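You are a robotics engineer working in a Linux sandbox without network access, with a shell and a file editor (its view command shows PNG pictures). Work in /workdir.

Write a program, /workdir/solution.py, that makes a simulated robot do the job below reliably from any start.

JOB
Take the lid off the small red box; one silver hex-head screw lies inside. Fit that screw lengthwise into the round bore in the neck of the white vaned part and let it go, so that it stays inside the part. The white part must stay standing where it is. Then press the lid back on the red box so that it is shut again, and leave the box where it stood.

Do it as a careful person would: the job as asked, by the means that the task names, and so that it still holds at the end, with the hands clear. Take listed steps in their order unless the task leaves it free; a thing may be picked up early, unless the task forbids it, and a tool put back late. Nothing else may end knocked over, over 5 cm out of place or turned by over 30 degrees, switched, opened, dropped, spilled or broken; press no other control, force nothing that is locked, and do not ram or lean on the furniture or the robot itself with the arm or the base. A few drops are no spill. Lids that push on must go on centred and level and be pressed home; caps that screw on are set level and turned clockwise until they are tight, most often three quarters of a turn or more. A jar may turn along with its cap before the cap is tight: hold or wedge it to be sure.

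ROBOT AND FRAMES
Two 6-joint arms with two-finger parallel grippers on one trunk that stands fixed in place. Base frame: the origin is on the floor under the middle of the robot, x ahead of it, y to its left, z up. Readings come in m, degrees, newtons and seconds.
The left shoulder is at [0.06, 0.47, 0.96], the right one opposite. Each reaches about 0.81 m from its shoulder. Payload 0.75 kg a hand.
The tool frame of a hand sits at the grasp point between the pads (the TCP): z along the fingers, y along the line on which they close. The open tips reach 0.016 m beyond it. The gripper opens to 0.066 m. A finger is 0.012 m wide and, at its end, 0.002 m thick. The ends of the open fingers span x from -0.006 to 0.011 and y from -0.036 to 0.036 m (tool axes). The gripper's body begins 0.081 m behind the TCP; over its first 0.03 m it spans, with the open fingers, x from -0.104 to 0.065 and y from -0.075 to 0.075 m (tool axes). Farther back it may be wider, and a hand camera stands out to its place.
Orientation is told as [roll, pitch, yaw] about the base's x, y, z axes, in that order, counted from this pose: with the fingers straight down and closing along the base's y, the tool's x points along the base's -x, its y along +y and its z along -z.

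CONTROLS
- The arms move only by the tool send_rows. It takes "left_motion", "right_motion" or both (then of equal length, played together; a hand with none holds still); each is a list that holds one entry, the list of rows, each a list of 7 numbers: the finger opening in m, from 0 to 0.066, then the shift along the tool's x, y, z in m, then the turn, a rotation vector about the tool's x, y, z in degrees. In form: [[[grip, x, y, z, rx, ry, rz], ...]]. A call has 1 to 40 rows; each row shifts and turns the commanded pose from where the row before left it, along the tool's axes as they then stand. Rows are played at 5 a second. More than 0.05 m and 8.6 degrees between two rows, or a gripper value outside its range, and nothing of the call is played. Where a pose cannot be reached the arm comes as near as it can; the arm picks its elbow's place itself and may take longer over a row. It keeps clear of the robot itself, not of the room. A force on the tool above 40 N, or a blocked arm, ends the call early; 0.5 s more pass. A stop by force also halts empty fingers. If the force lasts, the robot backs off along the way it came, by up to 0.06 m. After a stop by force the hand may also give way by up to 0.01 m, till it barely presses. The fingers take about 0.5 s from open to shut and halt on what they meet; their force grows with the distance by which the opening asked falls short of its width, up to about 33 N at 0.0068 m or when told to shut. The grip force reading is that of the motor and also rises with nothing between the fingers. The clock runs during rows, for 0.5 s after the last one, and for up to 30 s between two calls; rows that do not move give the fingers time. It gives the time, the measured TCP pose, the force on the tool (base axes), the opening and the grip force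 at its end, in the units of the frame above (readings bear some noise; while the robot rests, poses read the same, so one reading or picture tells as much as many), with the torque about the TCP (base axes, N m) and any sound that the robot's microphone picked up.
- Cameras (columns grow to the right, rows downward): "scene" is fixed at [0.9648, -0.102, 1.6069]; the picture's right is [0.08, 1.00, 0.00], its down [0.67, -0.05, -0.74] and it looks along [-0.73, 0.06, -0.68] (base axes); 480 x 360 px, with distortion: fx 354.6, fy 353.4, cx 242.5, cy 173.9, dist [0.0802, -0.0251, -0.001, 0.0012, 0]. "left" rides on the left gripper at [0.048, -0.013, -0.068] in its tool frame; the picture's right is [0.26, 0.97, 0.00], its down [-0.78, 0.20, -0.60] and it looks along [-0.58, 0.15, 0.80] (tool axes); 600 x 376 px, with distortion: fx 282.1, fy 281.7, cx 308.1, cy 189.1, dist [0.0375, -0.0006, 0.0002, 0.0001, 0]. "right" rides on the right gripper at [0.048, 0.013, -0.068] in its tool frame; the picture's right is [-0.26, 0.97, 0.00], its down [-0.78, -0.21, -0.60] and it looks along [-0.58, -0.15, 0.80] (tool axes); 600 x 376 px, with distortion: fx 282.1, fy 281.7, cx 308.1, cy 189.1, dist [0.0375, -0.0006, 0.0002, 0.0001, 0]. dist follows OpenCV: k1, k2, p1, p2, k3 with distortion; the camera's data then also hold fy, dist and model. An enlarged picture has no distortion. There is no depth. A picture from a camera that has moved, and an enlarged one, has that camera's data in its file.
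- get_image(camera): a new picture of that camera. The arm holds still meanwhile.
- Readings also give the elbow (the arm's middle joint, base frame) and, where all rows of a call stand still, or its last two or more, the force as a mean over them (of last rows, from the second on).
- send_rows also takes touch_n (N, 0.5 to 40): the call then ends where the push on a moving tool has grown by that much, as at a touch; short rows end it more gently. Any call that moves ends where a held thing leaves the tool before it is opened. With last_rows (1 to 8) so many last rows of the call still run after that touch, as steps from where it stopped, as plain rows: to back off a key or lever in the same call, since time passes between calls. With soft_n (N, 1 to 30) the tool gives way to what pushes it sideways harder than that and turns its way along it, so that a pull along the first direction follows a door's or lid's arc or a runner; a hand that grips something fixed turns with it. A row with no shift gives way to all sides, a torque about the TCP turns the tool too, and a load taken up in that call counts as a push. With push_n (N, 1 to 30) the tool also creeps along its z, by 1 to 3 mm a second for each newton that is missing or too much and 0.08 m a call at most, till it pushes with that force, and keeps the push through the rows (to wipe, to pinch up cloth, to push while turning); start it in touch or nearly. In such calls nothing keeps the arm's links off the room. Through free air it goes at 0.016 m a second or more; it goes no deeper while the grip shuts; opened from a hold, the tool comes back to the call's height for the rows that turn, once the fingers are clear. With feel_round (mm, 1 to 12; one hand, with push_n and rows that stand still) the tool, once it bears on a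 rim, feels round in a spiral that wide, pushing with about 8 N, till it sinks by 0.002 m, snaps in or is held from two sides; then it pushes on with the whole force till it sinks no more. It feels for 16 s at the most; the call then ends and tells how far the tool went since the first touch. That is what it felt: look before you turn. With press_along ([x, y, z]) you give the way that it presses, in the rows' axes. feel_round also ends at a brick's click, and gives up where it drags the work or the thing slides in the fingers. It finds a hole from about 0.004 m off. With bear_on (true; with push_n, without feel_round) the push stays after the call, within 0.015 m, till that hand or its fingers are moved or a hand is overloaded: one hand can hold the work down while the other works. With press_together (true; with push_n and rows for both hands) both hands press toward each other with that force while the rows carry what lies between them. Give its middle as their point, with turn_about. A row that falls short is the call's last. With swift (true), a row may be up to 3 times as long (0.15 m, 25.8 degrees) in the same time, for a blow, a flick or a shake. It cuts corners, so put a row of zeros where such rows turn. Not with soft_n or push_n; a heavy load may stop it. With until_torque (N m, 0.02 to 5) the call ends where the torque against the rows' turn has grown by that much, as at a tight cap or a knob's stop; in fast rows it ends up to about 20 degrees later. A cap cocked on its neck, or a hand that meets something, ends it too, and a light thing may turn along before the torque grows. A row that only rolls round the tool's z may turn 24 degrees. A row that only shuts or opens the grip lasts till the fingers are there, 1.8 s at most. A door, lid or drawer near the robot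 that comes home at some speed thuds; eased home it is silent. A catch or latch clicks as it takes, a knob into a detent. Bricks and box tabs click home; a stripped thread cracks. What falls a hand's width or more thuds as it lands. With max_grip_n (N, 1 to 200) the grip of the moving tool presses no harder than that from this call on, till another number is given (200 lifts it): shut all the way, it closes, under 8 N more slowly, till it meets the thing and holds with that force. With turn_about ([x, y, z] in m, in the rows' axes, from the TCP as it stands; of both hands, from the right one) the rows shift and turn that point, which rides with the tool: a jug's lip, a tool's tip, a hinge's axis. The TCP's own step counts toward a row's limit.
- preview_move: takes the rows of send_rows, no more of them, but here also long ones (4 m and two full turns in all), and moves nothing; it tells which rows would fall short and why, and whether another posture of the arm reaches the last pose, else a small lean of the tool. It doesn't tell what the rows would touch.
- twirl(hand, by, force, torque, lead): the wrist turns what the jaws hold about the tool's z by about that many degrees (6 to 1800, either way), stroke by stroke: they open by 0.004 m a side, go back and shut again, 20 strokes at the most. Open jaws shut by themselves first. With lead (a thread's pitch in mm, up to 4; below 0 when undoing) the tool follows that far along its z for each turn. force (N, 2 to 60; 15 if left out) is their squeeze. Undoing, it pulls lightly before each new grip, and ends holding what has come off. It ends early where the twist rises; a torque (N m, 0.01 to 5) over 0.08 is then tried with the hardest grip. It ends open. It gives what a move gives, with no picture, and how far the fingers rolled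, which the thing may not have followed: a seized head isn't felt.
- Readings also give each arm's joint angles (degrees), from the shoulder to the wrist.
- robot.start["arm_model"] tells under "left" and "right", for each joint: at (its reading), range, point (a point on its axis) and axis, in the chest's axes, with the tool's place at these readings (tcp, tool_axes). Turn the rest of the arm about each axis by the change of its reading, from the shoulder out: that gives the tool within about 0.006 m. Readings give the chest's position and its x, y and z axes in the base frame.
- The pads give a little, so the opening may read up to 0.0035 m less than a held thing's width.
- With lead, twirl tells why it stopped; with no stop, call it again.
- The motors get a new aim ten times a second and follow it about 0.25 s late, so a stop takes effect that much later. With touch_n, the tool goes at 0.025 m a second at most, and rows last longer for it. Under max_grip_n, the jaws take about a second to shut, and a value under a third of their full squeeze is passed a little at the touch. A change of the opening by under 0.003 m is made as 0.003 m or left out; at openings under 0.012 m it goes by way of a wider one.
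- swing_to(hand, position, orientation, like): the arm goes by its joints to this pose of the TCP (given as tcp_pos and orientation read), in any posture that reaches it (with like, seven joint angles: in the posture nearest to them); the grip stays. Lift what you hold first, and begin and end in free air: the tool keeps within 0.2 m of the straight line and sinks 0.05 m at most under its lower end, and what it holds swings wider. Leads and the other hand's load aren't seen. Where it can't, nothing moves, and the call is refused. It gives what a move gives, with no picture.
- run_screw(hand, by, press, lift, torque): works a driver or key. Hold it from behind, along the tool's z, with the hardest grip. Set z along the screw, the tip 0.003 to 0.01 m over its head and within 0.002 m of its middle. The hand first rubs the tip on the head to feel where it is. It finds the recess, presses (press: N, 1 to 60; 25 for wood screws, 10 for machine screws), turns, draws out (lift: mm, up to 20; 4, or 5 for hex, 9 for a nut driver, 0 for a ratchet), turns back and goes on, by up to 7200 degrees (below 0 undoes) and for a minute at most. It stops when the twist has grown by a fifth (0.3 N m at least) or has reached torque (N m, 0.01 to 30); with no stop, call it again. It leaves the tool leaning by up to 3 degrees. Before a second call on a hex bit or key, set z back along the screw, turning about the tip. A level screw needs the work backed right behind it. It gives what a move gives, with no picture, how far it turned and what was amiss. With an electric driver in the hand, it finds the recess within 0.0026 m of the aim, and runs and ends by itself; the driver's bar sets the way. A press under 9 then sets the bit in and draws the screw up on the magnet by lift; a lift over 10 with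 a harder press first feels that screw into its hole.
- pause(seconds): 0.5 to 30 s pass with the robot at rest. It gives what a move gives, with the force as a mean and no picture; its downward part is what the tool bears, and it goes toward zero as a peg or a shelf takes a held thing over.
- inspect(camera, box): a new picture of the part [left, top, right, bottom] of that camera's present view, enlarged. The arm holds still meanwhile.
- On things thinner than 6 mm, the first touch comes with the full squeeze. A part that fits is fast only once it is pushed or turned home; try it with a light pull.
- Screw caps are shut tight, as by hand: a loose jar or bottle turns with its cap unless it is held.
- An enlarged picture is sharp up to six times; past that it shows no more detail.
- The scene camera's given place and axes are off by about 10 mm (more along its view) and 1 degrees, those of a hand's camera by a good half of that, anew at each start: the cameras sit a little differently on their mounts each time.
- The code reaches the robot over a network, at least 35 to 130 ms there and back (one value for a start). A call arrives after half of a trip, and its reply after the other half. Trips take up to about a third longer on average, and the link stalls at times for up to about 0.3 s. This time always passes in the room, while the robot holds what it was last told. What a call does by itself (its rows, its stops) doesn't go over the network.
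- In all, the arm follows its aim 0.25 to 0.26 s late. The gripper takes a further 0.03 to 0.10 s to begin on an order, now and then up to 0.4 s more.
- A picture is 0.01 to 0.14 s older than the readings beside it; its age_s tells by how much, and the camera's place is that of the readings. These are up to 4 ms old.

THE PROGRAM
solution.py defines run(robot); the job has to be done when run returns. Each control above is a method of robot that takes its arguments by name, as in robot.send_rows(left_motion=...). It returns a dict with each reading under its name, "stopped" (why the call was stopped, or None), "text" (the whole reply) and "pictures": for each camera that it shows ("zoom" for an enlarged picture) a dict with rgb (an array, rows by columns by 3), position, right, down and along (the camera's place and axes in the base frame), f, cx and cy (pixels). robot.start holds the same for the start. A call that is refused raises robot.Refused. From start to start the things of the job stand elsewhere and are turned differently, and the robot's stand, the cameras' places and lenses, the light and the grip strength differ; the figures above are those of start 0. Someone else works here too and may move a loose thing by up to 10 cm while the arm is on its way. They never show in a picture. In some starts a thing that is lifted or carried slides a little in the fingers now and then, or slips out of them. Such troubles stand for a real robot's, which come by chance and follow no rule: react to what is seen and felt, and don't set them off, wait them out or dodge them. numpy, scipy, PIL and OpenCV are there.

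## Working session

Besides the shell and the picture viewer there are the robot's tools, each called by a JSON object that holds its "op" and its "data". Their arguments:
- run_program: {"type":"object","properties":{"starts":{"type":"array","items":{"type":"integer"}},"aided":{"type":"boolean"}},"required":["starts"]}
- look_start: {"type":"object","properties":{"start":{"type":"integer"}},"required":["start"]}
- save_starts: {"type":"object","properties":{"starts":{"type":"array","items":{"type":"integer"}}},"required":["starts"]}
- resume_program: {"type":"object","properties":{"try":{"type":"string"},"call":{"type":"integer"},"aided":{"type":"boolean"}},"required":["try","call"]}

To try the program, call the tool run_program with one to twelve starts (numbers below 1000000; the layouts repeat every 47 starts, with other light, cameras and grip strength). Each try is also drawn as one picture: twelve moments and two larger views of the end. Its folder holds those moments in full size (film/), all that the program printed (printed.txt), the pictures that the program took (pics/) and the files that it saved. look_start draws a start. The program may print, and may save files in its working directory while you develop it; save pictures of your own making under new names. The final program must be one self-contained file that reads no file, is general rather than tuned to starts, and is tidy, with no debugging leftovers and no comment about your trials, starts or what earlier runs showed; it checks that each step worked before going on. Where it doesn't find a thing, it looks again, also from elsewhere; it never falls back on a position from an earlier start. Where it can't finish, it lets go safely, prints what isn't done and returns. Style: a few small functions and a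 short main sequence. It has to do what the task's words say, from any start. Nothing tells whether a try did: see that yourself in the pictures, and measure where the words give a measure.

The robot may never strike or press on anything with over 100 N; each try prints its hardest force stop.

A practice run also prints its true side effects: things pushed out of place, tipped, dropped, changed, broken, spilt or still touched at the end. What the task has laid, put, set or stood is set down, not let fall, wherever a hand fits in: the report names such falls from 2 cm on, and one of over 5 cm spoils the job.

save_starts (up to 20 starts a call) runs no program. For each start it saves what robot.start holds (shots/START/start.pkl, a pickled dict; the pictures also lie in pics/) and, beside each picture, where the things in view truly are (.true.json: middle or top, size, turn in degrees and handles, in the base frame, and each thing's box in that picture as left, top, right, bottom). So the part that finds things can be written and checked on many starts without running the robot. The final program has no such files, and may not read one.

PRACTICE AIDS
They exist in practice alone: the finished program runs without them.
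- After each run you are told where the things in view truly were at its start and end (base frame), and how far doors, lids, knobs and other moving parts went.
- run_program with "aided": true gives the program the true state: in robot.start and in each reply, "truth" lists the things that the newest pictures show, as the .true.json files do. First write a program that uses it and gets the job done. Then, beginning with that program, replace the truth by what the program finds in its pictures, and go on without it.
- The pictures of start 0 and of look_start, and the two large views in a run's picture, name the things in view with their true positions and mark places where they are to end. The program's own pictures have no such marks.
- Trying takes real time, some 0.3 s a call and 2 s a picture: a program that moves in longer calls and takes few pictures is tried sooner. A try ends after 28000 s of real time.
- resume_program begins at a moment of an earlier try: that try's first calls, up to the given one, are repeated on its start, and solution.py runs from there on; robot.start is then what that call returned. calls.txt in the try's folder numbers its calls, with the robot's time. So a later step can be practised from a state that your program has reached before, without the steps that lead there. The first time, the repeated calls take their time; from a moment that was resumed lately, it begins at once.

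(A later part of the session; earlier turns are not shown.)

```bash
cd /workdir && sed -n 1,700p solution.py
```

```text
"""Open the red box, drop its screw into the bore of the white part, and shut the box again."""
import re
from contextlib import suppress
from functools import cache, partial
from itertools import islice, product, takewhile

import cv2
import numpy as np
from numpy.linalg import inv, norm
from scipy.ndimage import distance_transform_edt, map_coordinates
from scipy.optimize import least_squares
from scipy.signal import correlate
from scipy.spatial import cKDTree
from scipy.spatial.transform import Rotation

TABLE = 0.78                          # height of the bench; all lengths in m
BOX = np.array([0.0375, 0.055, 0.045])    # half width, half length, height
LID = np.array([0.0393, 0.0568, 0.0035])
HANDLE = np.array([0.005, 0.025, 0.020])
FLOOR, WALL = 0.004, 0.003            # thickness of the box's floor and walls
SCREW, HEAD = 0.058, 0.017            # the screw's length, and its head across the flats
PART_TOP = TABLE + 0.16
FOOT, NECK, BORE = 0.05, 0.029, 0.0215    # radii of the white part
OPEN, NARROW, PINCH = 0.066, 0.026, 0.02    # openings of the fingers
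TIP = np.array([0.003, 0.0, 0.016])   # middle of the fingertips in the tool frame
X, Y, Z = np.eye(3)
DOWN = np.diag([-1.0, 1.0, -1.0])     # the tool's axes with the fingers straight down
STIFFNESS = np.degrees([2.9, 4.3, 4.5, 1.05, 0.95, 1.0])    # of the joints, in N m/rad


class Trouble(Exception):
    """A step did not work out; it may be tried again."""


def first(items):
    return next((item for item in items if item is not None), None)


# ---------------------------------------------------------------- geometry

def frame(rotation=np.eye(3), position=(0, 0, 0)):
    pose = np.eye(4)
    pose[:3, :3], pose[:3, 3] = rotation, position
    return pose


def turn(axis, degrees):
    return cv2.Rodrigues(np.radians(degrees) * np.asarray(axis, float))[0]


def spin(rotation):
    return Rotation.from_matrix(rotation).as_rotvec()


def shifted(pose, by):
    return frame(pose[:3, :3], pose[:3, 3] + by)


def apply(pose, points):
    return np.asarray(points) @ pose[:3, :3].T + pose[:3, 3]


def standing(x, y, yaw=0.0, z=TABLE):
    return frame(turn(Z, yaw), (x, y, z))


def yaw_of(pose):
    return np.degrees(np.arctan2(pose[1, 0], pose[0, 0]))


def lean_of(pose):
    return np.degrees(np.arccos(-pose[2, 2]))


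def levelled(pose):
    return standing(*pose[:2, 3], yaw_of(pose))


def aligned(pose, like):
    """The pose of a box or lid, given the half turn that brings it nearest to another pose."""
    return pose @ frame(turn(Z, 180 * round(yaw_of(inv(pose) @ like) / 180)))


def backed(pose, by):
    return shifted(pose, -by * pose[:3, 2])


def distance(a, b):
    return norm(a[:3, 3] - b[:3, 3])


def pointing(azimuth, lean, roll=0.0):
    """Tool axes with the fingers leaning out of the vertical toward an azimuth."""
    return turn(Z, azimuth) @ turn(Y, -lean) @ DOWN @ turn(Z, roll)


def tip_at(rotation, point):
    return frame(rotation, point - rotation @ TIP)


def between(a, b, share):
    w = spin(a[:3, :3].T @ b[:3, :3])
    return frame(a[:3, :3] @ cv2.Rodrigues(w * share)[0], a[:3, 3] + share * (b[:3, 3] - a[:3, 3]))


def steps(a, b, length, degrees):
    angle = np.degrees(norm(spin(a[:3, :3].T @ b[:3, :3])))
    n = int(max(distance(a, b) / length, angle / degrees)) + 1
    return [between(a, b, (i + 1) / n) for i in range(n)]


def joint_steps(a, b, length):
    return list(np.linspace(a, b, int(np.abs(b - a).sum() / length) + 2)[1:])


# ---------------------------------------------------------------- the arms

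class Hand:
    """One arm. q is what its motors read; pose is where the tool truly is, once calibrated."""

    def __init__(self, name, start, call):
        self.name, self.call = name, call
        model, joints = start["arm_model"][name], [0, 1, 3, 4, 5, 6]
        chest = frame(np.transpose(start["chest axes"]), start["chest position"])
        self.points = apply(chest, np.array(model["point"])[joints])
        axes = np.array(model["axis"])[joints] @ chest[:3, :3].T
        self.axes = axes / norm(axes, axis=1, keepdims=True)
        self.twists = np.zeros((6, 4, 4))
        self.twists[:, :3, :3] = np.cross(np.eye(3), self.axes[:, None])
        self.twists[:, :3, 3] = np.cross(self.points, self.axes)
        self.rest = np.radians(model["at"])[joints]
        self.limits = np.radians(model["range"])[joints]
        self.tool = chest @ frame(Rotation.from_matrix(np.transpose(model["tool_axes"])).as_matrix(), model["tcp"])
        self.side = np.sign(self.points[1, 1])
        self.error = self.usual_error = np.zeros(6)
        self.thing, self.hold = None, frame()    # what the fingers hold, and its pose in the tool frame
        self.read(start)
        self.aim, self.grip = self.fk(self.q), OPEN
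        self.mount = inv(self.aim) @ camera_pose(start["pictures"][name])
        self.camera, self.white = self.mount, 0

    def links(self, q):
        a = (q - self.rest)[:, None, None]
        links = np.eye(4) + np.sin(a) * self.twists + (1 - np.cos(a)) * (self.twists @ self.twists)
        for i in range(1, 6):
            links[i] = links[i - 1] @ links[i]
        return links

    def fk(self, q):
        return self.links(q)[5] @ self.tool

    def pivots(self, q):
        links = self.links(q)
        rotate = lambda v: np.einsum("nij,nj->ni", links[:, :3, :3], v)
        return rotate(self.points) + links[:, :3, 3], rotate(self.axes)

    def jacobian(self, q, point):
        points, axes = self.pivots(q)
        return np.vstack([np.cross(axes, point - points).T, axes.T])

    def ik(self, goal, q):
        for _ in range(40):
            pose = self.fk(q)
            miss = np.r_[goal[:3, 3] - pose[:3, 3], spin(goal[:3, :3] @ pose[:3, :3].T)]
            if norm(miss) < 1e-5:
                break
            J = self.jacobian(q, pose[:3, 3])
            step = np.linalg.solve(J.T @ J + 1e-5 * np.eye(6), J.T @ miss)
            q = q + step * min(1, 0.4 / np.abs(step).max())
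        return q

    def lags(self, q):
        """How far each joint rests from its command under the hand's weight, and trails it by friction."""
        load = self.jacobian(q, apply(self.fk(q), -0.13 * Z))[2]
        return (np.radians([0, 0.27, -0.38, 0, 0, 0] + [0, 3.6, 0, 6, 2.8, 0] * load),
                np.radians([0.21, 0.17, 0.54, 0.18, 0.3, 0.25] + [0, 2.26, 0, 3.2, 0, 0] * np.abs(load)))

    def reaches(self, goal, stretch=0.592):
        return 0.25 < norm(goal[:3, 3] - 0.2 * goal[:3, 2] - self.points[1]) < stretch

    def azimuth(self, point):
        return np.degrees(np.arctan2(point[1] - self.points[1, 1], point[0] - self.points[1, 0]))

    def posture(self, goal):
        """True joint angles for a pose, elbow up and forearm little rolled; None if there are none."""
        if not self.reaches(goal):
            return None
        base = np.radians(self.azimuth(goal[:3, 3] - 0.2 * goal[:3, 2])) * self.axes[0, 2]
        for bend, roll in product((1.0, -0.5), (0, 2, -2)):
            q = self.ik(goal, np.array([base, 0.4, 1.4, 0, bend, roll]))
            if np.cos(q[3]) < 0:
                q[3:] = q[3] + np.pi, -q[4], q[5] + np.pi
            q = (q + np.pi) % (2 * np.pi) - np.pi
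            if np.abs(self.fk(q) - goal).max() < 1e-3 and q[2] > 0.3:
                return q if np.all((self.limits - (q - self.usual_error)[:, None]) * [-1, 1] > 0.1) else None
        return None

    def read(self, reply):
        value = lambda key: reply[f"{self.name}_{key}"]
        rotation = Rotation.from_euler("xyz", value("orientation"), degrees=True).as_matrix() @ DOWN
        self.q = self.ik(frame(rotation, value("tcp_pos")), np.radians(np.delete(value("joint angles"), 2)))
        self.width = value("width")
        if self.width < 0.003:
            self.thing = None

    @property
    def angles(self):
        return self.q + self.error

    @property
    def pose(self):
        return self.fk(self.angles)

    @property
    def load(self):
        return apply(self.hold, POINTS[self.thing])

    @property
    def command(self):
        return self.ik(self.aim, self.q)

    def settle(self, q):
        """Let the robot itself swing to these joint readings, if it will, so that the commanded pose is known again."""
        pose = self.fk(q)
        orientation = Rotation.from_matrix(pose[:3, :3] @ DOWN).as_euler("xyz", degrees=True)
        with suppress(Trouble):
            self.call("swing_to", hand=self.name, position=pose[:3, 3].tolist(), orientation=orientation.tolist(),
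                      like=np.insert(np.degrees(q), 2, 0).tolist())
            self.aim = pose

    def play(self, path, **options):
        """Lead the commanded pose along a path of joint angles."""
        rows = []
        for q in np.clip(path, *(self.limits + [0.01, -0.01]).T):
            for pose in steps(self.aim, self.fk(q), 0.045, 8):
                step, self.aim = inv(self.aim) @ pose, pose
                rows.append([self.grip, *step[:3, 3].tolist(), *np.degrees(spin(step[:3, :3])).tolist()])
        for i in range(0, len(rows), 40):
            reply = self.call("send_rows", **{f"{self.name}_motion": [rows[i:i + 40]]}, **options)
            if reply["stopped"] or "out of reach" in reply["text"]:
                self.aim = self.fk(self.q)
                raise Trouble(reply["stopped"] or f"the {self.name} arm fell short of its way")

    def move(self, goal, step=0.02, trim=0):
        """Go straight to a pose, leading each joint by its lag; then trim what is left, so many times."""
        q, lag, path = self.q, self.command - self.q, []
        for pose in steps(self.pose, goal, step, 250 * step):
            last, q = q, self.ik(pose, q + self.error) - self.error
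            sag, friction = self.lags(q)
            lag = lag + np.clip(np.abs(q - last) / 7e-4, 0, 1) * (sag + friction * np.sign(q - last) - lag)
            path.append(q + lag)
        self.play(path)
        for _ in range(trim):
            if distance(self.pose, goal) < 0.0007:
                break
            miss, lag = q - self.q, self.command - self.q
            lead = np.where(miss > 0, np.maximum(lag, sag + 0.7 * friction), np.minimum(lag, sag - 0.7 * friction))
            self.play([np.where(np.abs(miss) > 5e-4, q + lead, self.q + lag)])

    def swing(self, postures):
        """Go by the joints through a close row of postures."""
        path, last = [], self.q
        for q in np.array(postures) - self.error:
            sag, friction = self.lags(q)
            path.append(q + sag + friction * np.sign(q - last))
            last = q
        self.play(path)

    def pushing(self, force, point):
        """How far the command must lead the joints for the hand to exert this force at a point."""
        bend = self.jacobian(self.angles, point)[:3].T @ force / STIFFNESS
        sag, friction = self.lags(self.q)
        return bend + sag + friction * np.clip(bend / 0.005, -1, 1)

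    def relax(self):
        self.play([self.q + self.lags(self.q)[0]])

    def jaws(self, width):
        if width != self.grip:
            self.grip = width
            self.play([self.command])

    def look(self):
        return View(self.call("get_image", camera=self.name)["pictures"][self.name], self)


# ---------------------------------------------------------------- pictures

def camera_pose(picture):
    axes = np.transpose([picture["right"], picture["down"], picture["along"]])
    return frame(Rotation.from_matrix(axes).as_matrix(), picture["position"])


def lens(picture):
    """The camera matrix and the distortion."""
    f = picture["f"]
    return np.array([[f, 0, picture["cx"]], [0, picture.get("fy", f), picture["cy"]], [0, 0, 1]]), np.array(picture.get("dist", [0.0] * 5))


class View:
    """A hand camera's picture, freed of distortion, with the joint angles at which it was taken."""

    def __init__(self, picture, hand):
        (self.K, distortion), self.size = lens(picture), picture["rgb"].shape[1::-1]
        maps = cv2.initUndistortRectifyMap(self.K, distortion, None, self.K, self.size, cv2.CV_32FC1)
        self.rgb = cv2.remap(picture["rgb"].astype(np.float32), *maps, cv2.INTER_LINEAR, borderMode=cv2.BORDER_REPLICATE)
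        self.grey = cv2.GaussianBlur(self.rgb[..., 1], (0, 0), 0.7)
        self.valid = (np.min(maps, 0) > 2) & (maps[0] < self.size[0] - 3) & (maps[1] < self.size[1] - 3)
        self.hand, self.width = hand, hand.width
        self.q = hand.ik(camera_pose(picture) @ inv(hand.mount), hand.q)

    @property
    def pose(self):
        return self.hand.fk(self.q + self.hand.error) @ self.hand.camera

    def project(self, points, pose=None):
        p = apply(inv(self.pose if pose is None else pose), points) @ self.K.T
        return p[..., :2] / np.maximum(p[..., 2:], 0.005)

    def onto(self, pixels, z):
        """Where the rays of these pixels meet the level plane at height z."""
        pose = self.pose
        rays = np.c_[pixels, np.ones(len(pixels))] @ (pose[:3, :3] @ inv(self.K)).T
        return pose[:3, 3] + rays * (z - pose[2, 3]) / np.minimum(rays[:, 2:], -1e-3)

    def covered(self, points, margin=2):
        """Mask of what a convex body, given by its points, covers of the picture."""
        mask, points = np.zeros(self.valid.shape, np.uint8), points[apply(inv(self.pose), points)[:, 2] > 0.015]
        if len(points) > 2:
            cv2.fillConvexPoly(mask, cv2.convexHull(self.project(points).astype(np.int32)), 1)
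        return cv2.dilate(mask, np.ones((2 * margin + 1,) * 2)) > 0

    def clear(self, bodies=()):
        """Mask of the pixels that are hidden neither by this hand's fingers nor by the given bodies."""
        tool = self.pose @ inv(self.hand.camera)
        fingers = [self.covered(apply(tool, finger_points(self.width, [side]))) for side in (1, -1)]
        return self.valid & ~np.any(fingers + [self.covered(body, 6) for body in bodies], 0)


def sample(image, pixels, order=1):
    return map_coordinates(image.astype(np.float32), [pixels[..., 1], pixels[..., 0]], order=order)


def normals_of(tangents):
    return tangents[..., ::-1] * [1, -1] / (norm(tangents, axis=-1, keepdims=True) + 1e-9)


def fit_edges(grey, usable, contour, x, spread):
    """Adjust x till a contour lies on dark-to-bright edges; gives x and the share of it that does."""
    guess = x
    for reach in (5, 3, 2):
        pixels, normals = contour(x)
        probes = pixels[:, None] + normals[:, None] * np.arange(-reach, reach + 0.1, 0.25)[:, None]
        rise = sample(grey, probes + 0.7 * normals[:, None]) - sample(grey, probes - 0.7 * normals[:, None])
        found = probes[np.arange(len(pixels)), rise.argmax(1)]
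        good = (rise.max(1) > 4) & (sample(usable, probes, 0).min(1) > 0)
        misses = lambda y: ((contour(y)[0] - found) * normals).sum(1)[good]
        x = least_squares(lambda y: np.r_[misses(y), 0.5 * (y - guess) / spread], x,
                          loss="cauchy", f_scale=0.5, x_scale=spread, max_nfev=15).x
< truncated lines 360-445 >
...the red patch that has this shape; None if there is none."""
    corners, fits, leeway = np.vstack(shape), [], 0.055 if view.hand.usual_error.any() else 0.12
    for hull, pixels in red_patches(view, hidden):
        middle = view.onto([(hull.min(0) + hull.max(0)) / 2], TABLE + corners[:, 2].mean())[0]
        if norm(middle - (view.pose if near is None else near)[:3, 3]) > (0.8 if near is None else 0.16):
            continue
        guesses = [standing(*middle[:2], yaw + (0 if near is None else yaw_of(near))) for yaw in (0, 60, -60)]
        for guess in guesses if near is None else [near] + guesses:
            pose, errors, miss = fit_red([(view, pixels)], shape, guess)
            seen = view.project(apply(pose, corners), view.hand.fk(view.q + errors[view.hand]) @ view.hand.camera)
            share = cv2.contourArea(hull) / cv2.contourArea(cv2.convexHull(seen.astype(np.float32)))
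            if miss < 1.2 and 0.6 < share < 1.15 and np.abs(errors[view.hand] - view.hand.usual_error).max() < leeway:
                fits.append((miss, pose, errors[view.hand], pixels))
                if miss < 0.5:
                    break
    return min(fits, key=lambda fit: fit[0])[1:] if fits else None


def fit_held_lid(view, expected):
    """The lid's pose in the frame of the hand that holds it."""
    patches = red_patches(view)
    if not patches:
        raise Trouble("the lid is not in the hand")
    pixels = max(patches, key=lambda patch: cv2.contourArea(patch[0]))[1]
    grasp = frame(position=HANDLE[2] / 2 * Z)
    place = lambda x: expected @ grasp @ frame(cv2.Rodrigues(x[3:])[0], x[:3]) @ inv(grasp)
    misses = lambda x: outline_misses(view, inv(place(x)) @ view.hand.camera, pixels, LOOSE_LID[:1])
    x = robust_fit(misses, np.zeros(6), np.array([0.004, 0.003, 0.004, 0.04, 0.08, 0.08]), (20, 5, 2, 0.7))
    if np.median(np.abs(misses(x))) > 1.5:
        raise Trouble("the lid is not in the hand")
    return place(x)


def fit_lid_on_rim(view, box, hidden, shifts=((0, 0),)):
    """Where a view shows the box, and how the loose lid on its rim is shifted and turned; None if it does not tell."""
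    camera = lambda x: frame(cv2.Rodrigues(x[6:])[0], x[3:6]) @ inv(box) @ view.pose
    shape = lambda x: OPEN_BOX + [apply(standing(*x[:3], BOX[2]), part) for part in LOOSE_LID]
    fits, spread = [], np.array([0.005, 0.005, 1, 0.02, 0.02, 0.002, 0.005, 0.005, 0.1])
    for (_, pixels), shift in product(red_patches(view, hidden), shifts):
        misses = lambda x: outline_misses(view, camera(x), pixels, shape(x))
        x = robust_fit(misses, np.r_[shift, np.zeros(7)], spread, (20, 5, 2, 0.7))
        miss = np.percentile(np.abs(misses(x)), 80)
        if len(pixels) > 70 and miss < 1 and norm(x[3:5]) < 0.04 and abs(x[5]) < 0.007:
            fits.append((miss, levelled(view.pose @ inv(camera(x))), standing(*x[:3], 0)))
    return min(fits, key=lambda fit: fit[0])[1:] if fits else None


def head_sign(view, light, screw):
    """How much broader a streak is at its +y end than at its -y end."""
    middle, axis = apply(screw, HEAD / 2 * Z), screw[:3, 1]
    across = np.cross(axis, view.pose[:3, 3] - middle)
    line = middle + np.outer(np.linspace(-0.012, 0.012, 49), across / norm(across))

    def breadth(end):
        profile = sample(light, view.project(line + end * np.linspace(0.021, 0.028, 15)[:, None, None] * axis)).mean(0)
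        profile = np.maximum(profile - np.percentile(profile, 25), 1e-3)
        return profile.sum() / profile.max()

    return breadth(1) - breadth(-1)


def find_screw(view, floor, mask):
    """The pose of the bright, screw-sized streak within a mask, lying at this height; its head is toward +y."""
    light = cv2.GaussianBlur(view.rgb.min(2), (0, 0), 0.8)
    ground = cv2.morphologyEx(cv2.GaussianBlur(light, (0, 0), 1.5), cv2.MORPH_OPEN, np.ones((17, 17)))
    bright = ((light > 1.25 * ground + 22) & mask).astype(np.uint8)
    labels = cv2.connectedComponents(cv2.morphologyEx(bright, cv2.MORPH_CLOSE, np.ones((4, 4))))[1]
    found = []
    for pixels in (np.argwhere(labels == label)[:, ::-1] for label in np.flatnonzero(np.bincount(labels.ravel()) > 80)[1:]):
        points = view.onto(pixels, floor + HEAD / 2)[:, :2]
        axes = np.linalg.svd(points - points.mean(0), full_matrices=False)[2]
        along, across = axes @ points.T
        (low, high), breadth = np.percentile(along, [0.5, 99.5]), np.ptp(np.percentile(across, [10, 90]))
        yaw = np.degrees(np.arctan2(-axes[0, 0], axes[0, 1]))
        screw = standing(*np.array([(low + high) / 2, np.median(across)]) @ axes, yaw, floor)
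        beyond = view.project(apply(screw, [[0, end * ((high - low) / 2 + 0.002), HEAD / 2] for end in (1, -1)]))
        if 0.042 < high - low < 0.068 and 0.0025 < breadth < 0.012 and (high - low > 0.052 or sample(mask, beyond, 0).all()):
            found.append((light[pixels[:, 1], pixels[:, 0]].sum(), screw @ frame(turn(Z, 180 * (head_sign(view, light, screw) < 0)))))
    return max(found, key=lambda item: item[0])[1] if found else None


def find_upright_screw(view, box, opening):
    """The pose of a screw that stands on its head in the box, if a close view shows a bright tip over a grey ring."""
    rgb, reach = np.log(cv2.GaussianBlur(view.rgb, (0, 0), 0.8) + 20), BOX[:2] - WALL - 0.006
    light, grey = rgb.min(2), -np.ptp(rgb, axis=2)
    places = apply(box, grid(-reach, reach, 0.001).reshape(-1, 1, 3) + FLOOR * Z)
    ring = lambda image, radius, z, share=50: np.percentile(sample(image, view.project(places + circle(radius, z, 12))), share, axis=1)
    tip = (ring(light, 0.003, SCREW, 25) - ring(light, 0.0075, SCREW)) * ring(view.clear(), 0.0075, SCREW, 25)
    head = (ring(grey, 0.007, 0.0064, 60) - ring(grey, 0.013, 0.0064)) * ring(opening, 0.007, 0.0064)
    score = np.minimum(tip, 2 * head)
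    if score.max() < 0.55 or distance(view.pose, box) > 0.32:
        return None
    return frame(box[:3, :3] @ turn(X, -90), places[score.argmax(), 0] + SCREW / 2 * Z) @ frame(position=-HEAD / 2 * Z)


# ---------------------------------------------------------------- the white part and the bench

def circle(radius, z, count=36):
    angles = np.linspace(0, 2 * np.pi, count, endpoint=False)
    return np.c_[radius * np.cos(angles), radius * np.sin(angles), np.full(count, z)]


PART = [np.vstack([circle(radius + 0.005, z) for z in heights]) for radius, heights in ((FOOT, (-0.16, -0.085)), (NECK, (-0.085, 0)))]


def grid(low, high, gap):
    xs, ys = np.meshgrid(np.arange(low[0], high[0], gap), np.arange(low[1], high[1], gap), indexing="ij")
    return np.dstack([xs, ys, np.zeros_like(xs)])


def spot_mouth(view, around, span, hidden):
    """The likeliest place of the white part's mouth in a view, and how well it stands out there."""
    places, clear = grid(around[:2] - span, around[:2] + span, 0.003).reshape(-1, 1, 3), view.clear(hidden)
    places = places[sample(clear, view.project(places[:, 0] + PART_TOP * Z), 0) > 0]
    if len(places) == 0:
        return around, 0
    light = np.log(cv2.GaussianBlur(view.rgb.min(2), (0, 0), 1.2) + 15)
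    light = np.where(clear, light - np.median(light[clear]), 0)
    ring = lambda image, radius, z: sample(image, view.project(places + circle(radius, z, 16)))
    rim = ring(light, (NECK + BORE) / 2, PART_TOP)
    edges = sum(np.minimum(rim - ring(light, radius, PART_TOP), 0.4).mean(1) for radius in (BORE - 0.005, NECK + 0.005))
    foot = np.median(ring(light, 0.035, TABLE + 0.075) + 1 - ring(clear, 0.035, TABLE + 0.075), 1)
    score = edges * np.maximum(np.minimum(np.median(rim, 1), foot + 0.4), 0)
    return places[score.argmax(), 0] + PART_TOP * Z, score.max()


def find_mouth(view, around, span, hidden=()):
    """The middle of the bore's mouth, from the two edges of its bright rim; None if it does not show.
    The dark castings have the same shape, so a mouth in a new place counts only if its rim is white."""
    def contour(x):
        pixels = [view.project(x + circle(radius, 0, 60)) for radius in (BORE, NECK)]
        normals = [side * normals_of(np.roll(p, -1, 0) - np.roll(p, 1, 0)) for p, side in zip(pixels, (-1, 1))]
        return np.vstack(pixels), np.vstack(normals)

    mouth, score = spot_mouth(view, around, span, hidden)
    if score < 0.05:
        return None
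    mouth, share = fit_edges(view.grey, view.clear(hidden), contour, mouth, np.array([0.02, 0.02, 0.008]))
    white = np.median(sample(view.rgb.min(2), view.project(mouth + circle((NECK + BORE) / 2, 0)))) > view.hand.white
    likely = norm((mouth - around)[:2]) < 0.022 or (white and score > 0.15 and share > 0.45)
    return mouth if likely and share > 0.36 and abs(mouth[2] - PART_TOP) < 0.025 else None


def mouth_is_clear(view, mouth):
    """Whether a view shows next to no sharp edges on the upper wall of the bore."""
    points = grid((-BORE, -BORE), (BORE, BORE), 0.001).reshape(-1, 3)
    pixels = view.project(mouth + points[norm(points, axis=1) < BORE - 0.004])
    pixels = pixels[norm((view.onto(pixels, mouth[2] - 0.06) - mouth)[:, :2], axis=1) > BORE]
    edges = np.hypot(*np.gradient(np.log(view.grey + 20))) * view.clear()
    return (sample(edges, pixels) > 0.08).sum() < 50


class Overview:
    """The fine detail in a picture of the scene camera, and where the white part's mouth is taken to be in it."""

    def __init__(self, picture, mouth):
        self.picture, self.mouth, light = picture, mouth, np.log(picture["rgb"].min(2) + 15.0)
        self.detail = np.tanh((cv2.GaussianBlur(light, (0, 0), 1.2) - cv2.GaussianBlur(light, (0, 0), 3)) / 0.06)

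    def project(self, points):
        points = apply(inv(camera_pose(self.picture)), points)
        return cv2.projectPoints(points, np.zeros(3), np.zeros(3), *lens(self.picture))[0][:, 0]

    def matches(self, other, places):
        """How well another overview shows the part as this one does, with the mouth at each of these places."""
        outline = np.zeros(self.detail.shape, np.uint8)
        for piece in PART:
            cv2.fillConvexPoly(outline, cv2.convexHull(self.project(self.mouth + piece).astype(np.int32)), 1)
        part = self.detail * outline
        power = np.abs(correlate(other.detail ** 2, outline, method="fft")) * (part ** 2).sum()
        match = correlate(other.detail, part, method="fft") / np.sqrt(power + 1e4)
        shifts = self.project(places - 0.06 * Z) - self.project([self.mouth - 0.06 * Z])
        return sample(match, shifts + outline.shape[::-1] - 1)


CELL = 0.005
BENCH = grid((0.1, -0.6), (0.8, 0.65), CELL) + TABLE * Z


def bare_bench(view, seeds, box):
    """Which cells of BENCH a view shows as the smooth surface that runs round the seed points, or as the box."""
    soft = cv2.GaussianBlur(np.log(view.grey + 20), (0, 0), 1.2)
    smooth = (np.hypot(*np.gradient(soft)) < 0.012) & view.clear()
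    labels = cv2.connectedComponents(cv2.erode(smooth.astype(np.uint8), np.ones((3, 3))))[1]
    votes = np.bincount(sample(labels, view.project(seeds), 0).astype(int))
    bench = np.isin(labels, [label for label in np.flatnonzero(votes >= 6) if label]) | view.covered(box) & view.clear()
    return sample(cv2.dilate(bench.astype(np.uint8), np.ones((7, 7))), view.project(BENCH), 0) > 0


def map_bench(views, box, mouth):
    """Two maps of distances: to whatever is not bare bench, and to the large unknown things that stand on it."""
    seeds = np.vstack([box[:3, 3] + circle(0.08, 0), [p for p in circle(0.07, TABLE) + mouth * [1, 1, 0] if p[0] > mouth[0]]])
    bare = np.any([bare_bench(view, seeds, apply(box, np.vstack(SHUT_BOX))) for view in views], 0)
    wider_than = lambda mask, size: cv2.morphologyEx(mask.astype(np.uint8), cv2.MORPH_OPEN, cv2.getStructuringElement(
        cv2.MORPH_ELLIPSE, (int(size / CELL),) * 2)) > 0
    taken = wider_than(~bare, 0.016)
    tall = wider_than(taken & (np.cumsum(bare, 0) > 4) & (norm(BENCH[..., :2] - mouth[:2], axis=2) > 0.08), 0.056)
    return [CELL * distance_transform_edt(~mask) for mask in (taken, tall)]


def lookup(distances, points):
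    return map_coordinates(distances, ((points[:, :2] - BENCH[0, 0, :2]) / CELL).T, order=0, mode="nearest")


# ---------------------------------------------------------------- calibration

FINGER_EDGES = np.array([[[17.5, 22.35, -30], [7.98, 2.14, 17.19]], [[7.98, -0.07, 17.19], [-1.85, -0.07, 17.19]],
                         [[-1.85, -0.07, 17.19], [-22.52, 5.62, -40]]]) / 1000


def calibrate_camera(hand, views):
    """Find how the camera really sits on the hand, from the silhouette of the open fingers, and what it shows as white."""
    view, grey = views[0], np.max([v.grey for v in views], 0)
    points, ahead = [], []
    for side, ((a, b), count) in product((1, -1), zip(FINGER_EDGES + Y * OPEN / 2, (20, 6, 20))):
        line = np.linspace(a, b, count + 2)[1:-1] * [1, side, 1]
        points += list(line)
        ahead += list(line - side * 0.01 * (b - a) * [1, side, 1])
    camera = lambda x: shifted(hand.mount, x[:3]) @ frame(cv2.Rodrigues(x[3:])[0])

    def contour(x):
        pixels = view.project(points, camera(x))
        return pixels, normals_of(view.project(ahead, camera(x)) - pixels)

    shifts = np.array(list(product(np.arange(-0.018, 0.0181, 0.0015), repeat=3)))
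    pixels, normals = view.project(points - shifts[:, None], hand.mount), contour(np.zeros(6))[1]
    soft = cv2.GaussianBlur(np.log(grey + 10), (0, 0), 1.5)
    rise = np.clip(sample(soft, pixels + 2 * normals) - sample(soft, pixels - 2 * normals), -0.1, 0.4)
    x, share = fit_edges(grey, view.valid, contour, np.r_[shifts[rise.mean(1).argmax()], 0, 0, 0], np.repeat([0.005, 0.006], 3))
    if share < 0.4:
        raise Trouble(f"the {hand.name} camera does not show its fingers")
    hand.camera = camera(x)
    hand.white = min(1.73 * np.median([np.median(v.rgb.min(2)[v.clear()]) for v in views]) + 11, 205)

# ---------------------------------------------------------------- keeping clear

def shell(low, high, gap=0.012):
    """Points over the faces of a block."""
    axes = [np.linspace(a, b, int((b - a) / gap) + 2) for a, b in zip(low, high)]
    points = np.array(list(product(*axes)))
    return points[(np.isclose(points, low) | np.isclose(points, high)).any(1)]


def finger_points(width, sides=(1, -1)):
    z, knots = np.arange(0.016, -0.076, -0.005), [-0.075, -0.047, -0.03, -0.01, 0.016]
    xs = [np.interp(z, knots, v) for v in ([-0.02, -0.03, -0.021, -0.012, -0.003], [0.02, 0.03, 0.021, 0.014, 0.008])]
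    ys = [np.interp(z, knots, v) + width / 2 for v in ([0.007, 0.006, 0.004, 0.002, 0], [0.027, 0.027, 0.022, 0.013, 0.002])]
    return np.vstack([np.c_[x, side * y, z] for x, y, side in product(xs, ys, sides)])


GRIPPER = np.vstack([shell([-0.02, -0.075, -0.098], [0.02, 0.075, -0.075]),
                     shell([-0.105, -0.025, -0.137], [-0.058, 0.025, -0.093]),
                     shell([0.042, -0.03, -0.092], [0.065, 0.03, -0.062]),
                     shell([-0.038, -0.033, -0.23], [0.033, 0.033, -0.09], 0.018)])
```

```bash
cd /workdir && sed -n 700,1130p solution.py
```

```text
FIXTURES = np.array([[[0.51, 0.12, 1.17], [9, 9, 9]],       # blocks of the room to keep out of: the scanner's leads,
                     [[0.57, 0.02, 1.05], [9, 9, 9]],       # the scanner,
                     [[0.42, -9, 0], [9, -0.40, 9]],        # the side wall of the booth,
                     [[-9, -9, 0], [0.2, 9, 0.83]]])        # and the robot's own stand
LID_BLOCK = np.array([LID[0], LID[1], HANDLE[2]])
POINTS = {"lid": shell(LID * [-1, -1, 0], LID, 0.02), None: np.zeros((0, 3)),
          "screw": shell([-HEAD / 2, -SCREW / 2, 0.002], [HEAD / 2, SCREW / 2, HEAD], 0.02)}
FOREARM = np.array([[radius * c, radius * s, along] for radius, (c, s, _), along in product([0.04], circle(1, 0, 8), np.arange(0, 0.25, 0.03))])


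@cache
def tool_points(width):
    return np.vstack([finger_points(width), GRIPPER])


def body(hand, q, width=None):
    """Points over an arm from the forearm to the fingertips."""
    points, axes = hand.pivots(q)
    across = np.cross(axes[2], axes[3])
    forearm = frame(np.c_[axes[2], across, axes[3] * np.sign(axes[3] @ (points[2] - points[4]))], points[4])
    return np.vstack([apply(hand.fk(q), tool_points(hand.grip if width is None else width)), apply(forearm, FOREARM)])


def outside(excess):
    """Signed distance from a solid, given how far each point lies beyond each of its faces."""
    return norm(np.maximum(excess, 0), axis=1) + np.minimum(excess.max(1), 0)


def from_block(points, pose, size):
    p = apply(inv(pose), points)
    return outside(np.c_[np.abs(p[:, :2]) - size[:2], p[:, 2] - size[2], -p[:, 2]]).min()


def from_part(points, mouth):
    """Clearance from the white part: a wide foot and a narrow neck."""
    return min(outside(np.c_[norm(points[:, :2] - mouth[:2], axis=1) - radius, points[:, 2] - mouth[2] + below]).min()
               for radius, below in ((FOOT, 0.09), (NECK + 0.003, 0)))


class Cell:
    """The two hands, and what is known of the things on the bench."""

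    def __init__(self, robot):
        self.robot, self.hands = robot, [Hand(name, robot.start, self.call) for name in ("left", "right")]
        self.box = self.lid = self.screw = self.mouth = self.home = self.free = self.tall = self.scene = None
        self.shut, self.offered, self.stirred, self.caution = True, False, False, 1
        self.dice = np.random.default_rng(0)

    def call(self, control, **arguments):
        """Use one of the robot's controls; keep the readings, and note when the lid is heard to pop or snap."""
        try:
            reply = getattr(self.robot, control)(**arguments)
        except self.robot.Refused as refusal:
            raise Trouble(refusal) from None
        for hand in self.hands:
            if f"{hand.name}_tcp_pos" in reply:
                hand.read(reply)
        for sound in re.findall(r"pop|snap", "".join(re.findall(r"heard:.*", reply["text"]))):
            self.shut = sound == "snap"
        return reply

    def overview(self):
        return Overview(self.call("get_image", camera="scene")["pictures"]["scene"], self.mouth)

    def watch_part(self):
        """Raise a trouble if the scene camera shows the white part in a new place, and note that place."""
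        places = self.scene.mouth + grid((-0.12, -0.12), (0.12, 0.12), 0.003).reshape(-1, 3)
        now, before = (self.scene.matches(overview, places) for overview in (self.overview(), self.scene))
        gain = (now - np.maximum(before, 0)) * (now > now[norm(places - self.mouth, axis=1) < 0.025].max())
        if gain.max() > 0.33:
            self.mouth, self.stirred = places[gain.argmax()], True
            raise Trouble("the white part has been moved")

    def holding(self, thing):
        return next((hand for hand in self.hands if hand.thing == thing), None)

    @property
    def covered(self):
        """Whether the lid is on the box, be it shut or loose."""
        return self.shut or (self.lid is None and self.holding("lid") is None)

    def nearest_first(self, pose):
        return sorted(self.hands, key=lambda hand: norm(hand.points[1] - pose[:3, 3]))

    def other(self, hand):
        return self.hands[hand is self.hands[0]]

    def beside(self, hand, q=None):
        """A function that gives the clearance of points from the other arm, as it stands or at a posture."""
        other = self.other(hand)
        tree = cKDTree(body(other, other.angles if q is None else q))
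        return lambda points: tree.query(points, distance_upper_bound=0.06)[0].min() - 0.008

    def gap(self, points):
        """Clearance from the bench, the things that stand on it (but for the red ones) and what hangs over it."""
        above = points[:, 2] - PART_TOP
        gaps = [(points[:, 2] - TABLE).min() + 0.008] + [np.maximum(low - points, points - high).max(1).min() for low, high in FIXTURES]
        if self.tall is None:
            return min(*gaps, above.min())
        return min(*gaps, np.maximum(lookup(self.tall, points), above).min(), from_part(points, self.mouth))

    def red_gap(self, points):
        blocks = (self.box, LID_BLOCK + BOX[2] * Z if self.covered else BOX), (self.lid, LID_BLOCK)
        return min([from_block(points, pose, size) for pose, size in blocks if pose is not None], default=1)

    def room_for(self, points, margin, part_margin):
        """Whether the bench is bare under these points."""
        return lookup(self.free, points).min() > margin and from_part(points, self.mouth) > part_margin

    def posture(self, hand, pose, width, margin=0.015, tips=True, beside=None):
        """Joint angles for a pose, if it is in reach with a bent wrist and clear of things; else None."""
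        margin *= self.caution
        q = hand.posture(pose) if hand.reaches(pose) and self.gap(apply(pose, GRIPPER[::3])) > margin else None
        if q is None or abs(q[4]) < 0.25:
            return None
        points = body(hand, q, width)
        points = points if tips else points[norm(points - pose[:3, 3], axis=1) > 0.045]
        return q if min(self.gap(points), (beside or self.beside(hand))(points)) > margin else None


def home(hand):
    return frame(DOWN, (0.27, 0.36 * hand.side, 1.12))


def parked(hand):
    return distance(hand.pose, home(hand)) < 0.04


def nearest(ways, q):
    return min(ways, key=lambda way: norm(way[-1] - q))


def route(start, goal, free, sprout):
    """Postures that lead from start to goal in straight, free pieces; trees of ways sprout from both ends till they meet."""
    clear = lambda a, b: all(map(free, joint_steps(a, b, 0.07)))
    trees, out, back = ([[start]], [[goal]]), [start], [goal]
    for attempt in range(500):
        if out and clear(out[-1], back[-1]):
            way, postures = out + back[::-1], [start]
            while len(way) > 1:
                way = way[next(i for i in range(len(way) - 1, 0, -1) if i == 1 or clear(way[0], way[i])):]
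                postures.append(way[0])
            return postures[1:]
        out, (way, q) = None, sprout(trees[attempt % 2])
        if free(q) and clear(way[-1], q):
            trees[attempt % 2].append(way + [q])
            out, back = (nearest(tree, q) for tree in trees)
    return None


def stages(hand, way):
    return [q for a, b in zip([hand.angles] + way, way) for q in joint_steps(a, b, 0.12)]


def exposure(cell, hand, way):
    """How far and how high a way carries the hand's load; it counts more where no bare bench is under it."""
    places = np.array([(hand.fk(q) @ hand.hold)[:3, 3] for q in stages(hand, way)])
    return (places[:, 2] - TABLE + 3 * np.maximum(0.06 - lookup(cell.free, places), 0)).sum()


def way_to(cell, hand, goal):
    """The postures by which a hand gets to a posture without meeting anything; None if there are none."""
    if goal is None:
        return None
    beside, dice = cell.beside(hand), cell.dice
    span = np.array([hand.angles, goal, hand.posture(home(hand))])
    low, high = np.maximum(span.min(0) - 0.35, hand.limits[:, 0] + 0.15), np.minimum(span.max(0) + 0.25, hand.limits[:, 1] - 0.15)

    def gap(q):
        points = np.vstack([body(hand, q), apply(hand.fk(q), hand.load)])
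        return min(cell.gap(points), cell.red_gap(points), beside(points))

    def sprout(ways):
        """A new posture on from one of the ways: toward a random one, or with the hand drawn up and back."""
        lure = dice.uniform(low, high)
        way = nearest(ways, lure)
        if dice.random() < 0.5:
            return way, way[-1] + (lure - way[-1]) * min(1, dice.uniform(0.2, 0.9) / norm(lure - way[-1]))
        pose = shifted(hand.fk(way[-1]), dice.normal([-0.02, 0, 0.025], 0.025))
        return way, np.clip(hand.ik(pose, way[-1]), np.maximum(low, way[-1] - 0.5), np.minimum(high, way[-1] + 0.5))

    ends = [(hand.angles, gap(hand.angles)), (goal, max(gap(goal), 0.004))]
    free = lambda margin, q: gap(q) > min(margin, *(room - 0.003 + 0.025 * norm(q - end) for end, room in ends))
    for margin in 0.026, 0.02, 0.014:
        ways = list(takewhile(bool, (route(hand.angles, goal, partial(free, margin), sprout) for _ in range(8 if hand.thing else 1))))
        if ways:
            return min(ways, key=partial(exposure, cell, hand)) if hand.thing else ways[0]
    return None


def follow(cell, hand, way):
    """Swing along a way; low beside the white part go by short stages, and see after each that it has not been moved."""
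    path = stages(hand, way)
    while path:
        start, count = apply(hand.pose, GRIPPER), 1
        for q in path[1:]:
            points = np.vstack([body(hand, q), apply(hand.fk(q), hand.load)])
            low, step = points[points[:, 2] < PART_TOP + 0.025], apply(hand.fk(q), GRIPPER) - start
            if cell.scene and len(low) and step[:, 2].min() < 0.01 and norm(step, axis=1).max() > 0.045 and from_part(low, cell.mouth) < 0.11:
                break
            count += 1
        hand.swing(path[:count])
        path = path[count:]
        if path:
            cell.watch_part()


def travel(cell, hand, pose):
    way = way_to(cell, hand, hand.posture(pose))
    if way is None:
        raise Trouble(f"the {hand.name} hand has no clear way")
    follow(cell, hand, way)


def park(cell, hand):
    hand.error = hand.usual_error
    if not parked(hand):
        travel(cell, hand, home(hand))
    hand.jaws(hand.grip if hand.thing else OPEN)


def view_pose(hand, rotation, target, length, laden=False):
    """The pose from which the camera sees a target at this distance: between the open fingers, or past a load."""
    ray = turn(X, 15 * hand.side) @ turn(Y, -14) @ Z if laden else turn(Y, -21) @ Z
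    return frame(rotation, target - rotation @ (hand.camera[:3, 3] * [1, laden, 1] + length * ray))


def outlooks(cell, hand, target, lengths, height=TABLE):
    """Clear postures that keep the hand above a height and show a target, each with the camera's place."""
    found = []
    for azimuth, lean, roll in product((-30, 0, 30), (0, 20, 40, 55), (-50, 0, 50, -130, 130)):
        for length in lengths:
            pose = view_pose(hand, pointing(hand.azimuth(target) + azimuth, lean, roll), target, length, bool(hand.thing))
            if hand.reaches(pose) and apply(pose, np.vstack([TIP, GRIPPER]))[:, 2].min() > height + 0.03:
                q = cell.posture(hand, pose, hand.grip, 0.03)
                if q is not None and cell.red_gap(body(hand, q)) > 0.03:
                    found.append((q, (pose @ hand.camera)[:3, 3]))
                    break
    return found

# ---------------------------------------------------------------- choosing poses

def planned(cell, plan, complaint):
    """What plan() finds once the empty hands are parked, if need be with narrower margins."""
    for hand in sorted(cell.hands, key=lambda hand: -hand.pose[2, 3]):
        if hand.thing is None:
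            park(cell, hand)
    if cell.stirred:
        looker = first(hand for hand in cell.hands if hand.thing is None)
        find_part(cell, looker, overhead(cell.mouth))
        park(cell, looker)
    if cell.scene is None and all(map(parked, cell.hands)):
        cell.scene = cell.overview()
    for cell.caution in (1, 0.6, 0.3):
        found = plan()
        cell.caution = 1
        if found is not None:
            return found
    raise Trouble(complaint)


def lid_on(box):
    return shifted(box, BOX[2] * Z)


def handle_grips(cell, hands, *lids):
    """The hands, with grips in the lid's frame, that can pinch its handle at all these poses; the most upright first."""
    for lean, hand, roll in product((0, 12, -12, 24, -24, 34, -34), hands, (0, 180)):
        rotation = pointing(0, lean, roll)
        grip = tip_at(rotation, 0.0135 * Z + 0.008 * rotation[:, 2])
        if all(handle_posture(cell, hand, lid, grip) is not None for lid in lids):
            yield hand, grip


def carrier(cell, *lids):
    return first(handle_grips(cell, cell.nearest_first(lids[0]), *lids))


def handle_posture(cell, hand, lid, grip):
    """The posture for a grip on the handle, if the lid can also be looked at from just behind it."""
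    pose = lid @ grip
    if cell.posture(hand, view_pose(hand, pose[:3, :3], lid[:3, 3] + 0.01 * Z * np.sign(TABLE + 0.02 - lid[2, 3]), 0.17), OPEN) is None:
        return None
    return cell.posture(hand, pose, OPEN, tips=False)


def wall_push(cell, hand, box, beside):
    """A pose in the box's frame that sets the lower fingertip on an end wall under the lid, and the wall's inward normal."""
    for (lean, roll), skew, end, side in product(((70, 90), (66, 68), (62, 45)), (0, 15, -15, 28, -28), (1, -1), (1, -1)):
        rotation, inward = pointing(-90 * end + skew, lean, side * roll), -end * Y
        lower_finger = -np.sign(rotation[2, 1]) * NARROW / 2 * rotation[:, 1]
        push = tip_at(rotation, -inward * (BOX[1] + 0.003) + 0.04 * Z - lower_finger)
        poses = [box @ shifted(push, -0.012 * inward), view_pose(hand, (box @ push)[:3, :3], apply(box, 0.035 * Z), 0.22), box @ push]
        if hand.reaches(poses[2], 0.56) and all(cell.posture(hand, pose, width, 0.014, False, beside) is not None
                                                 for pose, width in zip(poses, (NARROW, OPEN, NARROW))):
            return push, inward
    return None


def wall_gap(points):
    """How far points in the box's frame keep inside its walls."""
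    low = points[points[:, 2] < BOX[2] + 0.002]
    return (BOX[:2] - WALL - np.abs(low[:, :2])).min()


def screw_grips(screw, box):
    """Ways to pinch a lying screw by its shank, as tool poses in its frame; the best first.
    Open fingers may nudge a wall, but once shut they have to fit into the box."""
    ways, centred = [], 0 if box is None else np.clip(np.degrees(np.arctan((inv(screw) @ box)[0, 3] / 0.05)), -27, 27)
    sides, fingers = np.linspace(centred, 0, int(abs(centred) / 4) + 1), [finger_points(width) for width in (PINCH, 0.01)]
    for along, lean, roll, side in product((-0.015, -0.008, 0), (0, 8, -8, 16, -16, 24, -24), (0, 180), sides):
        rotation = turn(Y, side) @ pointing(90, lean, roll)
        grip = tip_at(rotation, along * Y + (0.0085 + 0.0015 * abs(side) / 20) * Z + 0.0075 * rotation[:, 2])
        wide, shut = (1 if box is None else wall_gap(apply(inv(box) @ screw @ grip, points)) for points in fingers)
        if shut > -0.004:
            ways.append((min(wide, 0.002) + 2 * min(shut, 0) - 0.3 * along - 0.00002 * abs(lean - 8), grip))
    return [grip for _, grip in sorted(ways, key=lambda way: -way[0])]


def tip_grips():
    """Ways to pinch an upright screw just under its tip, as tool poses in its frame."""
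    rotations = (turn(Y, side) @ pointing(90, lean, roll) for lean, side, roll in product((75, 60), range(0, 360, 30), (0, 180)))
    return [tip_at(rotation, -0.022 * Y + HEAD / 2 * Z + 0.0075 * rotation[:, 2]) for rotation in rotations]


def insertion(cell, hand, grip):
    """A tool pose, counted from the mouth, that holds a screw so gripped head first in the bore; else None."""
    at = lambda pose: shifted(pose, cell.mouth)
    for depth, tilt, skew in product((0.028, 0.02, 0.012), (0, 8, 16), (20, -20, 40, -40, 0, 60, -60, 80, -80)):
        upright = frame(turn(X, tilt - 90), (SCREW / 2 - depth) * Z) @ shifted(grip, -HEAD / 2 * Z)
        heading = np.degrees(np.arctan2(upright[1, 2], upright[0, 2]))
        pose = frame(turn(Z, hand.azimuth(cell.mouth) + skew - heading)) @ upright
        poses = [at(shifted(pose, (depth + 0.015) * Z)), mouth_view(hand, pose, cell.mouth)]
        if (pose[2, 2] < 0.01 and all(map(hand.reaches, poses)) and cell.posture(hand, at(pose), NARROW, 0.005) is not None
                and all(cell.posture(hand, p, PINCH) is not None for p in poses)):
            return pose
    return None


def mouth_view(hand, pose, mouth):
    """The pose, turned like the given one or tipped down from it, from which the mouth is looked at."""
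    across = np.cross(Z, pose[:3, 2])
    rotation = turn(across / norm(across), max(lean_of(pose) - (68 if pose[2, 0] > 0 else 35), 0)) @ pose[:3, :3]
    return view_pose(hand, rotation, mouth, 0.18, True)


def screw_plan(cell, screw, box, onward=True):
    """A hand and a grip with which it can take the screw and, if so asked, put it into the bore; else None."""
    for grip, hand in product(tip_grips() if screw[2, 1] < -0.5 else screw_grips(screw, box), cell.nearest_first(screw)):
        pose = screw @ grip
        target = screw[:3, 3] if box is None else apply(box, 0.035 * Z)
        poses = [backed(pose, 0.06), view_pose(hand, pose[:3, :3], target, 0.17)]
        if (all(map(hand.reaches, poses)) and cell.posture(hand, pose, PINCH, 0.012, tips=False) is not None
                and all(cell.posture(hand, p, OPEN) is not None for p in poses)
                and (box is not None or cell.red_gap(apply(pose, tool_points(PINCH))) > 0.002)
                and (not onward or insertion(cell, hand, grip) is not None)):
            return hand, grip
    return None


def shutting_plan(cell):
    """A hand and a grip that bring the lid from the bench onto the box, and the lid's pose as that grip counts it."""
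    grips, lid = list(handle_grips(cell, cell.nearest_first(cell.box), lid_on(cell.box))), aligned(cell.lid, cell.box)
    choices = sorted(product(grips, (0, 180)), key=lambda choice: round(lean_of(choice[0][1]) + choice[1] / 10))
    plans = ((hand, grip, lid @ frame(turn(Z, twist))) for (hand, grip), twist in choices)
    return first((hand, grip, pose) for hand, grip, pose in plans if handle_posture(cell, hand, pose, grip) is not None)


def can_go_on(cell, lifter, grip, box):
    """Whether, with the box at this pose, the lid can be held and laid aside, and the screw be brought to the bore."""
    return (cell.posture(lifter, lid_on(box) @ grip, OPEN, tips=False) is not None
            and first(bare_spots(cell, lifter, grip, box, 0.03 * cell.caution, 0.18 / cell.caution)) is not None
            and all(screw_plan(cell, box @ frame(position=(x, 0.012, FLOOR)), box) for x in (-0.012, 0.012)))


def opening_plan(cell, box):
    """For the box at this pose: the hand that takes the handle, its grip, and the other hand's push on the wall."""
    for lifter, grip in handle_grips(cell, cell.nearest_first(box), lid_on(box)):
        if lean_of(grip) > 13 / cell.caution:
            break
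        holder = cell.other(lifter)
        push = wall_push(cell, holder, box, cell.beside(holder, lifter.posture(lid_on(box) @ grip)))
        if push and all(can_go_on(cell, lifter, grip, box @ frame(position=shove * push[1])) for shove in (0, 0.018)):
            return lifter, grip, *push
    return None


def places_round(pose, gap, yaws):
    """Poses on the bench, in the order of how far they are shifted and turned from this one."""
    shifts = np.arange(-0.24, 0.241, gap)
    moves = sorted(product(shifts, shifts, yaws), key=lambda move: np.hypot(*move[:2]) + abs(move[2]) / 700)
    return (standing(pose[0, 3] + dx, pose[1, 3] + dy, yaw_of(pose) + yaw) for dx, dy, yaw in moves)


def way_is_bare(cell, place):
    """Whether the box can go straight to a place over bare bench."""
    clear = lambda points: cell.room_for(points, 0.004, 0.008) and (cell.lid is None or from_block(points, cell.lid, LID_BLOCK) > 0.006)
    return all(clear(apply(pose, POINTS["lid"])) for pose in steps(cell.box, place, 0.03, 30)[::-1])


def can_carry(cell, place):
    return way_is_bare(cell, place) and carrier(cell, lid_on(place), lid_on(cell.box))


def sliding_plan(cell, screw):
    """A place for the open box at which the screw in it can be taken, and a hand and a grip on a wall to slide it there."""
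    places = (place for place in places_round(cell.box, 0.03, (0, 25, -25, 50, -50)) if way_is_bare(cell, place))
    for place in islice(places, 1, 120):
        if screw_plan(cell, place @ inv(cell.box) @ screw, place, cell.caution == 1):
            for lean, hand, yaw, roll in product((0, 15, -15, 30, -30), cell.nearest_first(place), (90, 270, 0, 180), (0, 180)):
                grip = tip_at(pointing(yaw, lean, roll), turn(Z, yaw) @ Y * (BOX - WALL / 2) - 0.012 * Z)
                if all(handle_posture(cell, hand, lid_on(box), grip) is not None for box in (cell.box, place)):
                    return place, hand, grip
    return None


def working_place(cell):
    """The nearest place to which the box can be carried so that both hands can work on it."""
    places = places_round(cell.box if cell.home is None else cell.home, 0.03, (0, 20, -20, 40, -40, 60, -60, 80, -80))
    return first(place for place in places if can_carry(cell, place) and opening_plan(cell, place))


def home_place(cell):
    """Where the box first stood, or the nearest place to that; the box's own pose if it is as good as there."""
    near = lambda place: distance(place, cell.home) < 0.004 / cell.caution ** 3
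    for place in takewhile(near, places_round(cell.home, 0.012, (0, 12, -12))):
        if distance(place, cell.box) < 0.01 and abs(yaw_of(inv(cell.box) @ place)) < 6:
            return cell.box
        if can_carry(cell, place):
            return place
```

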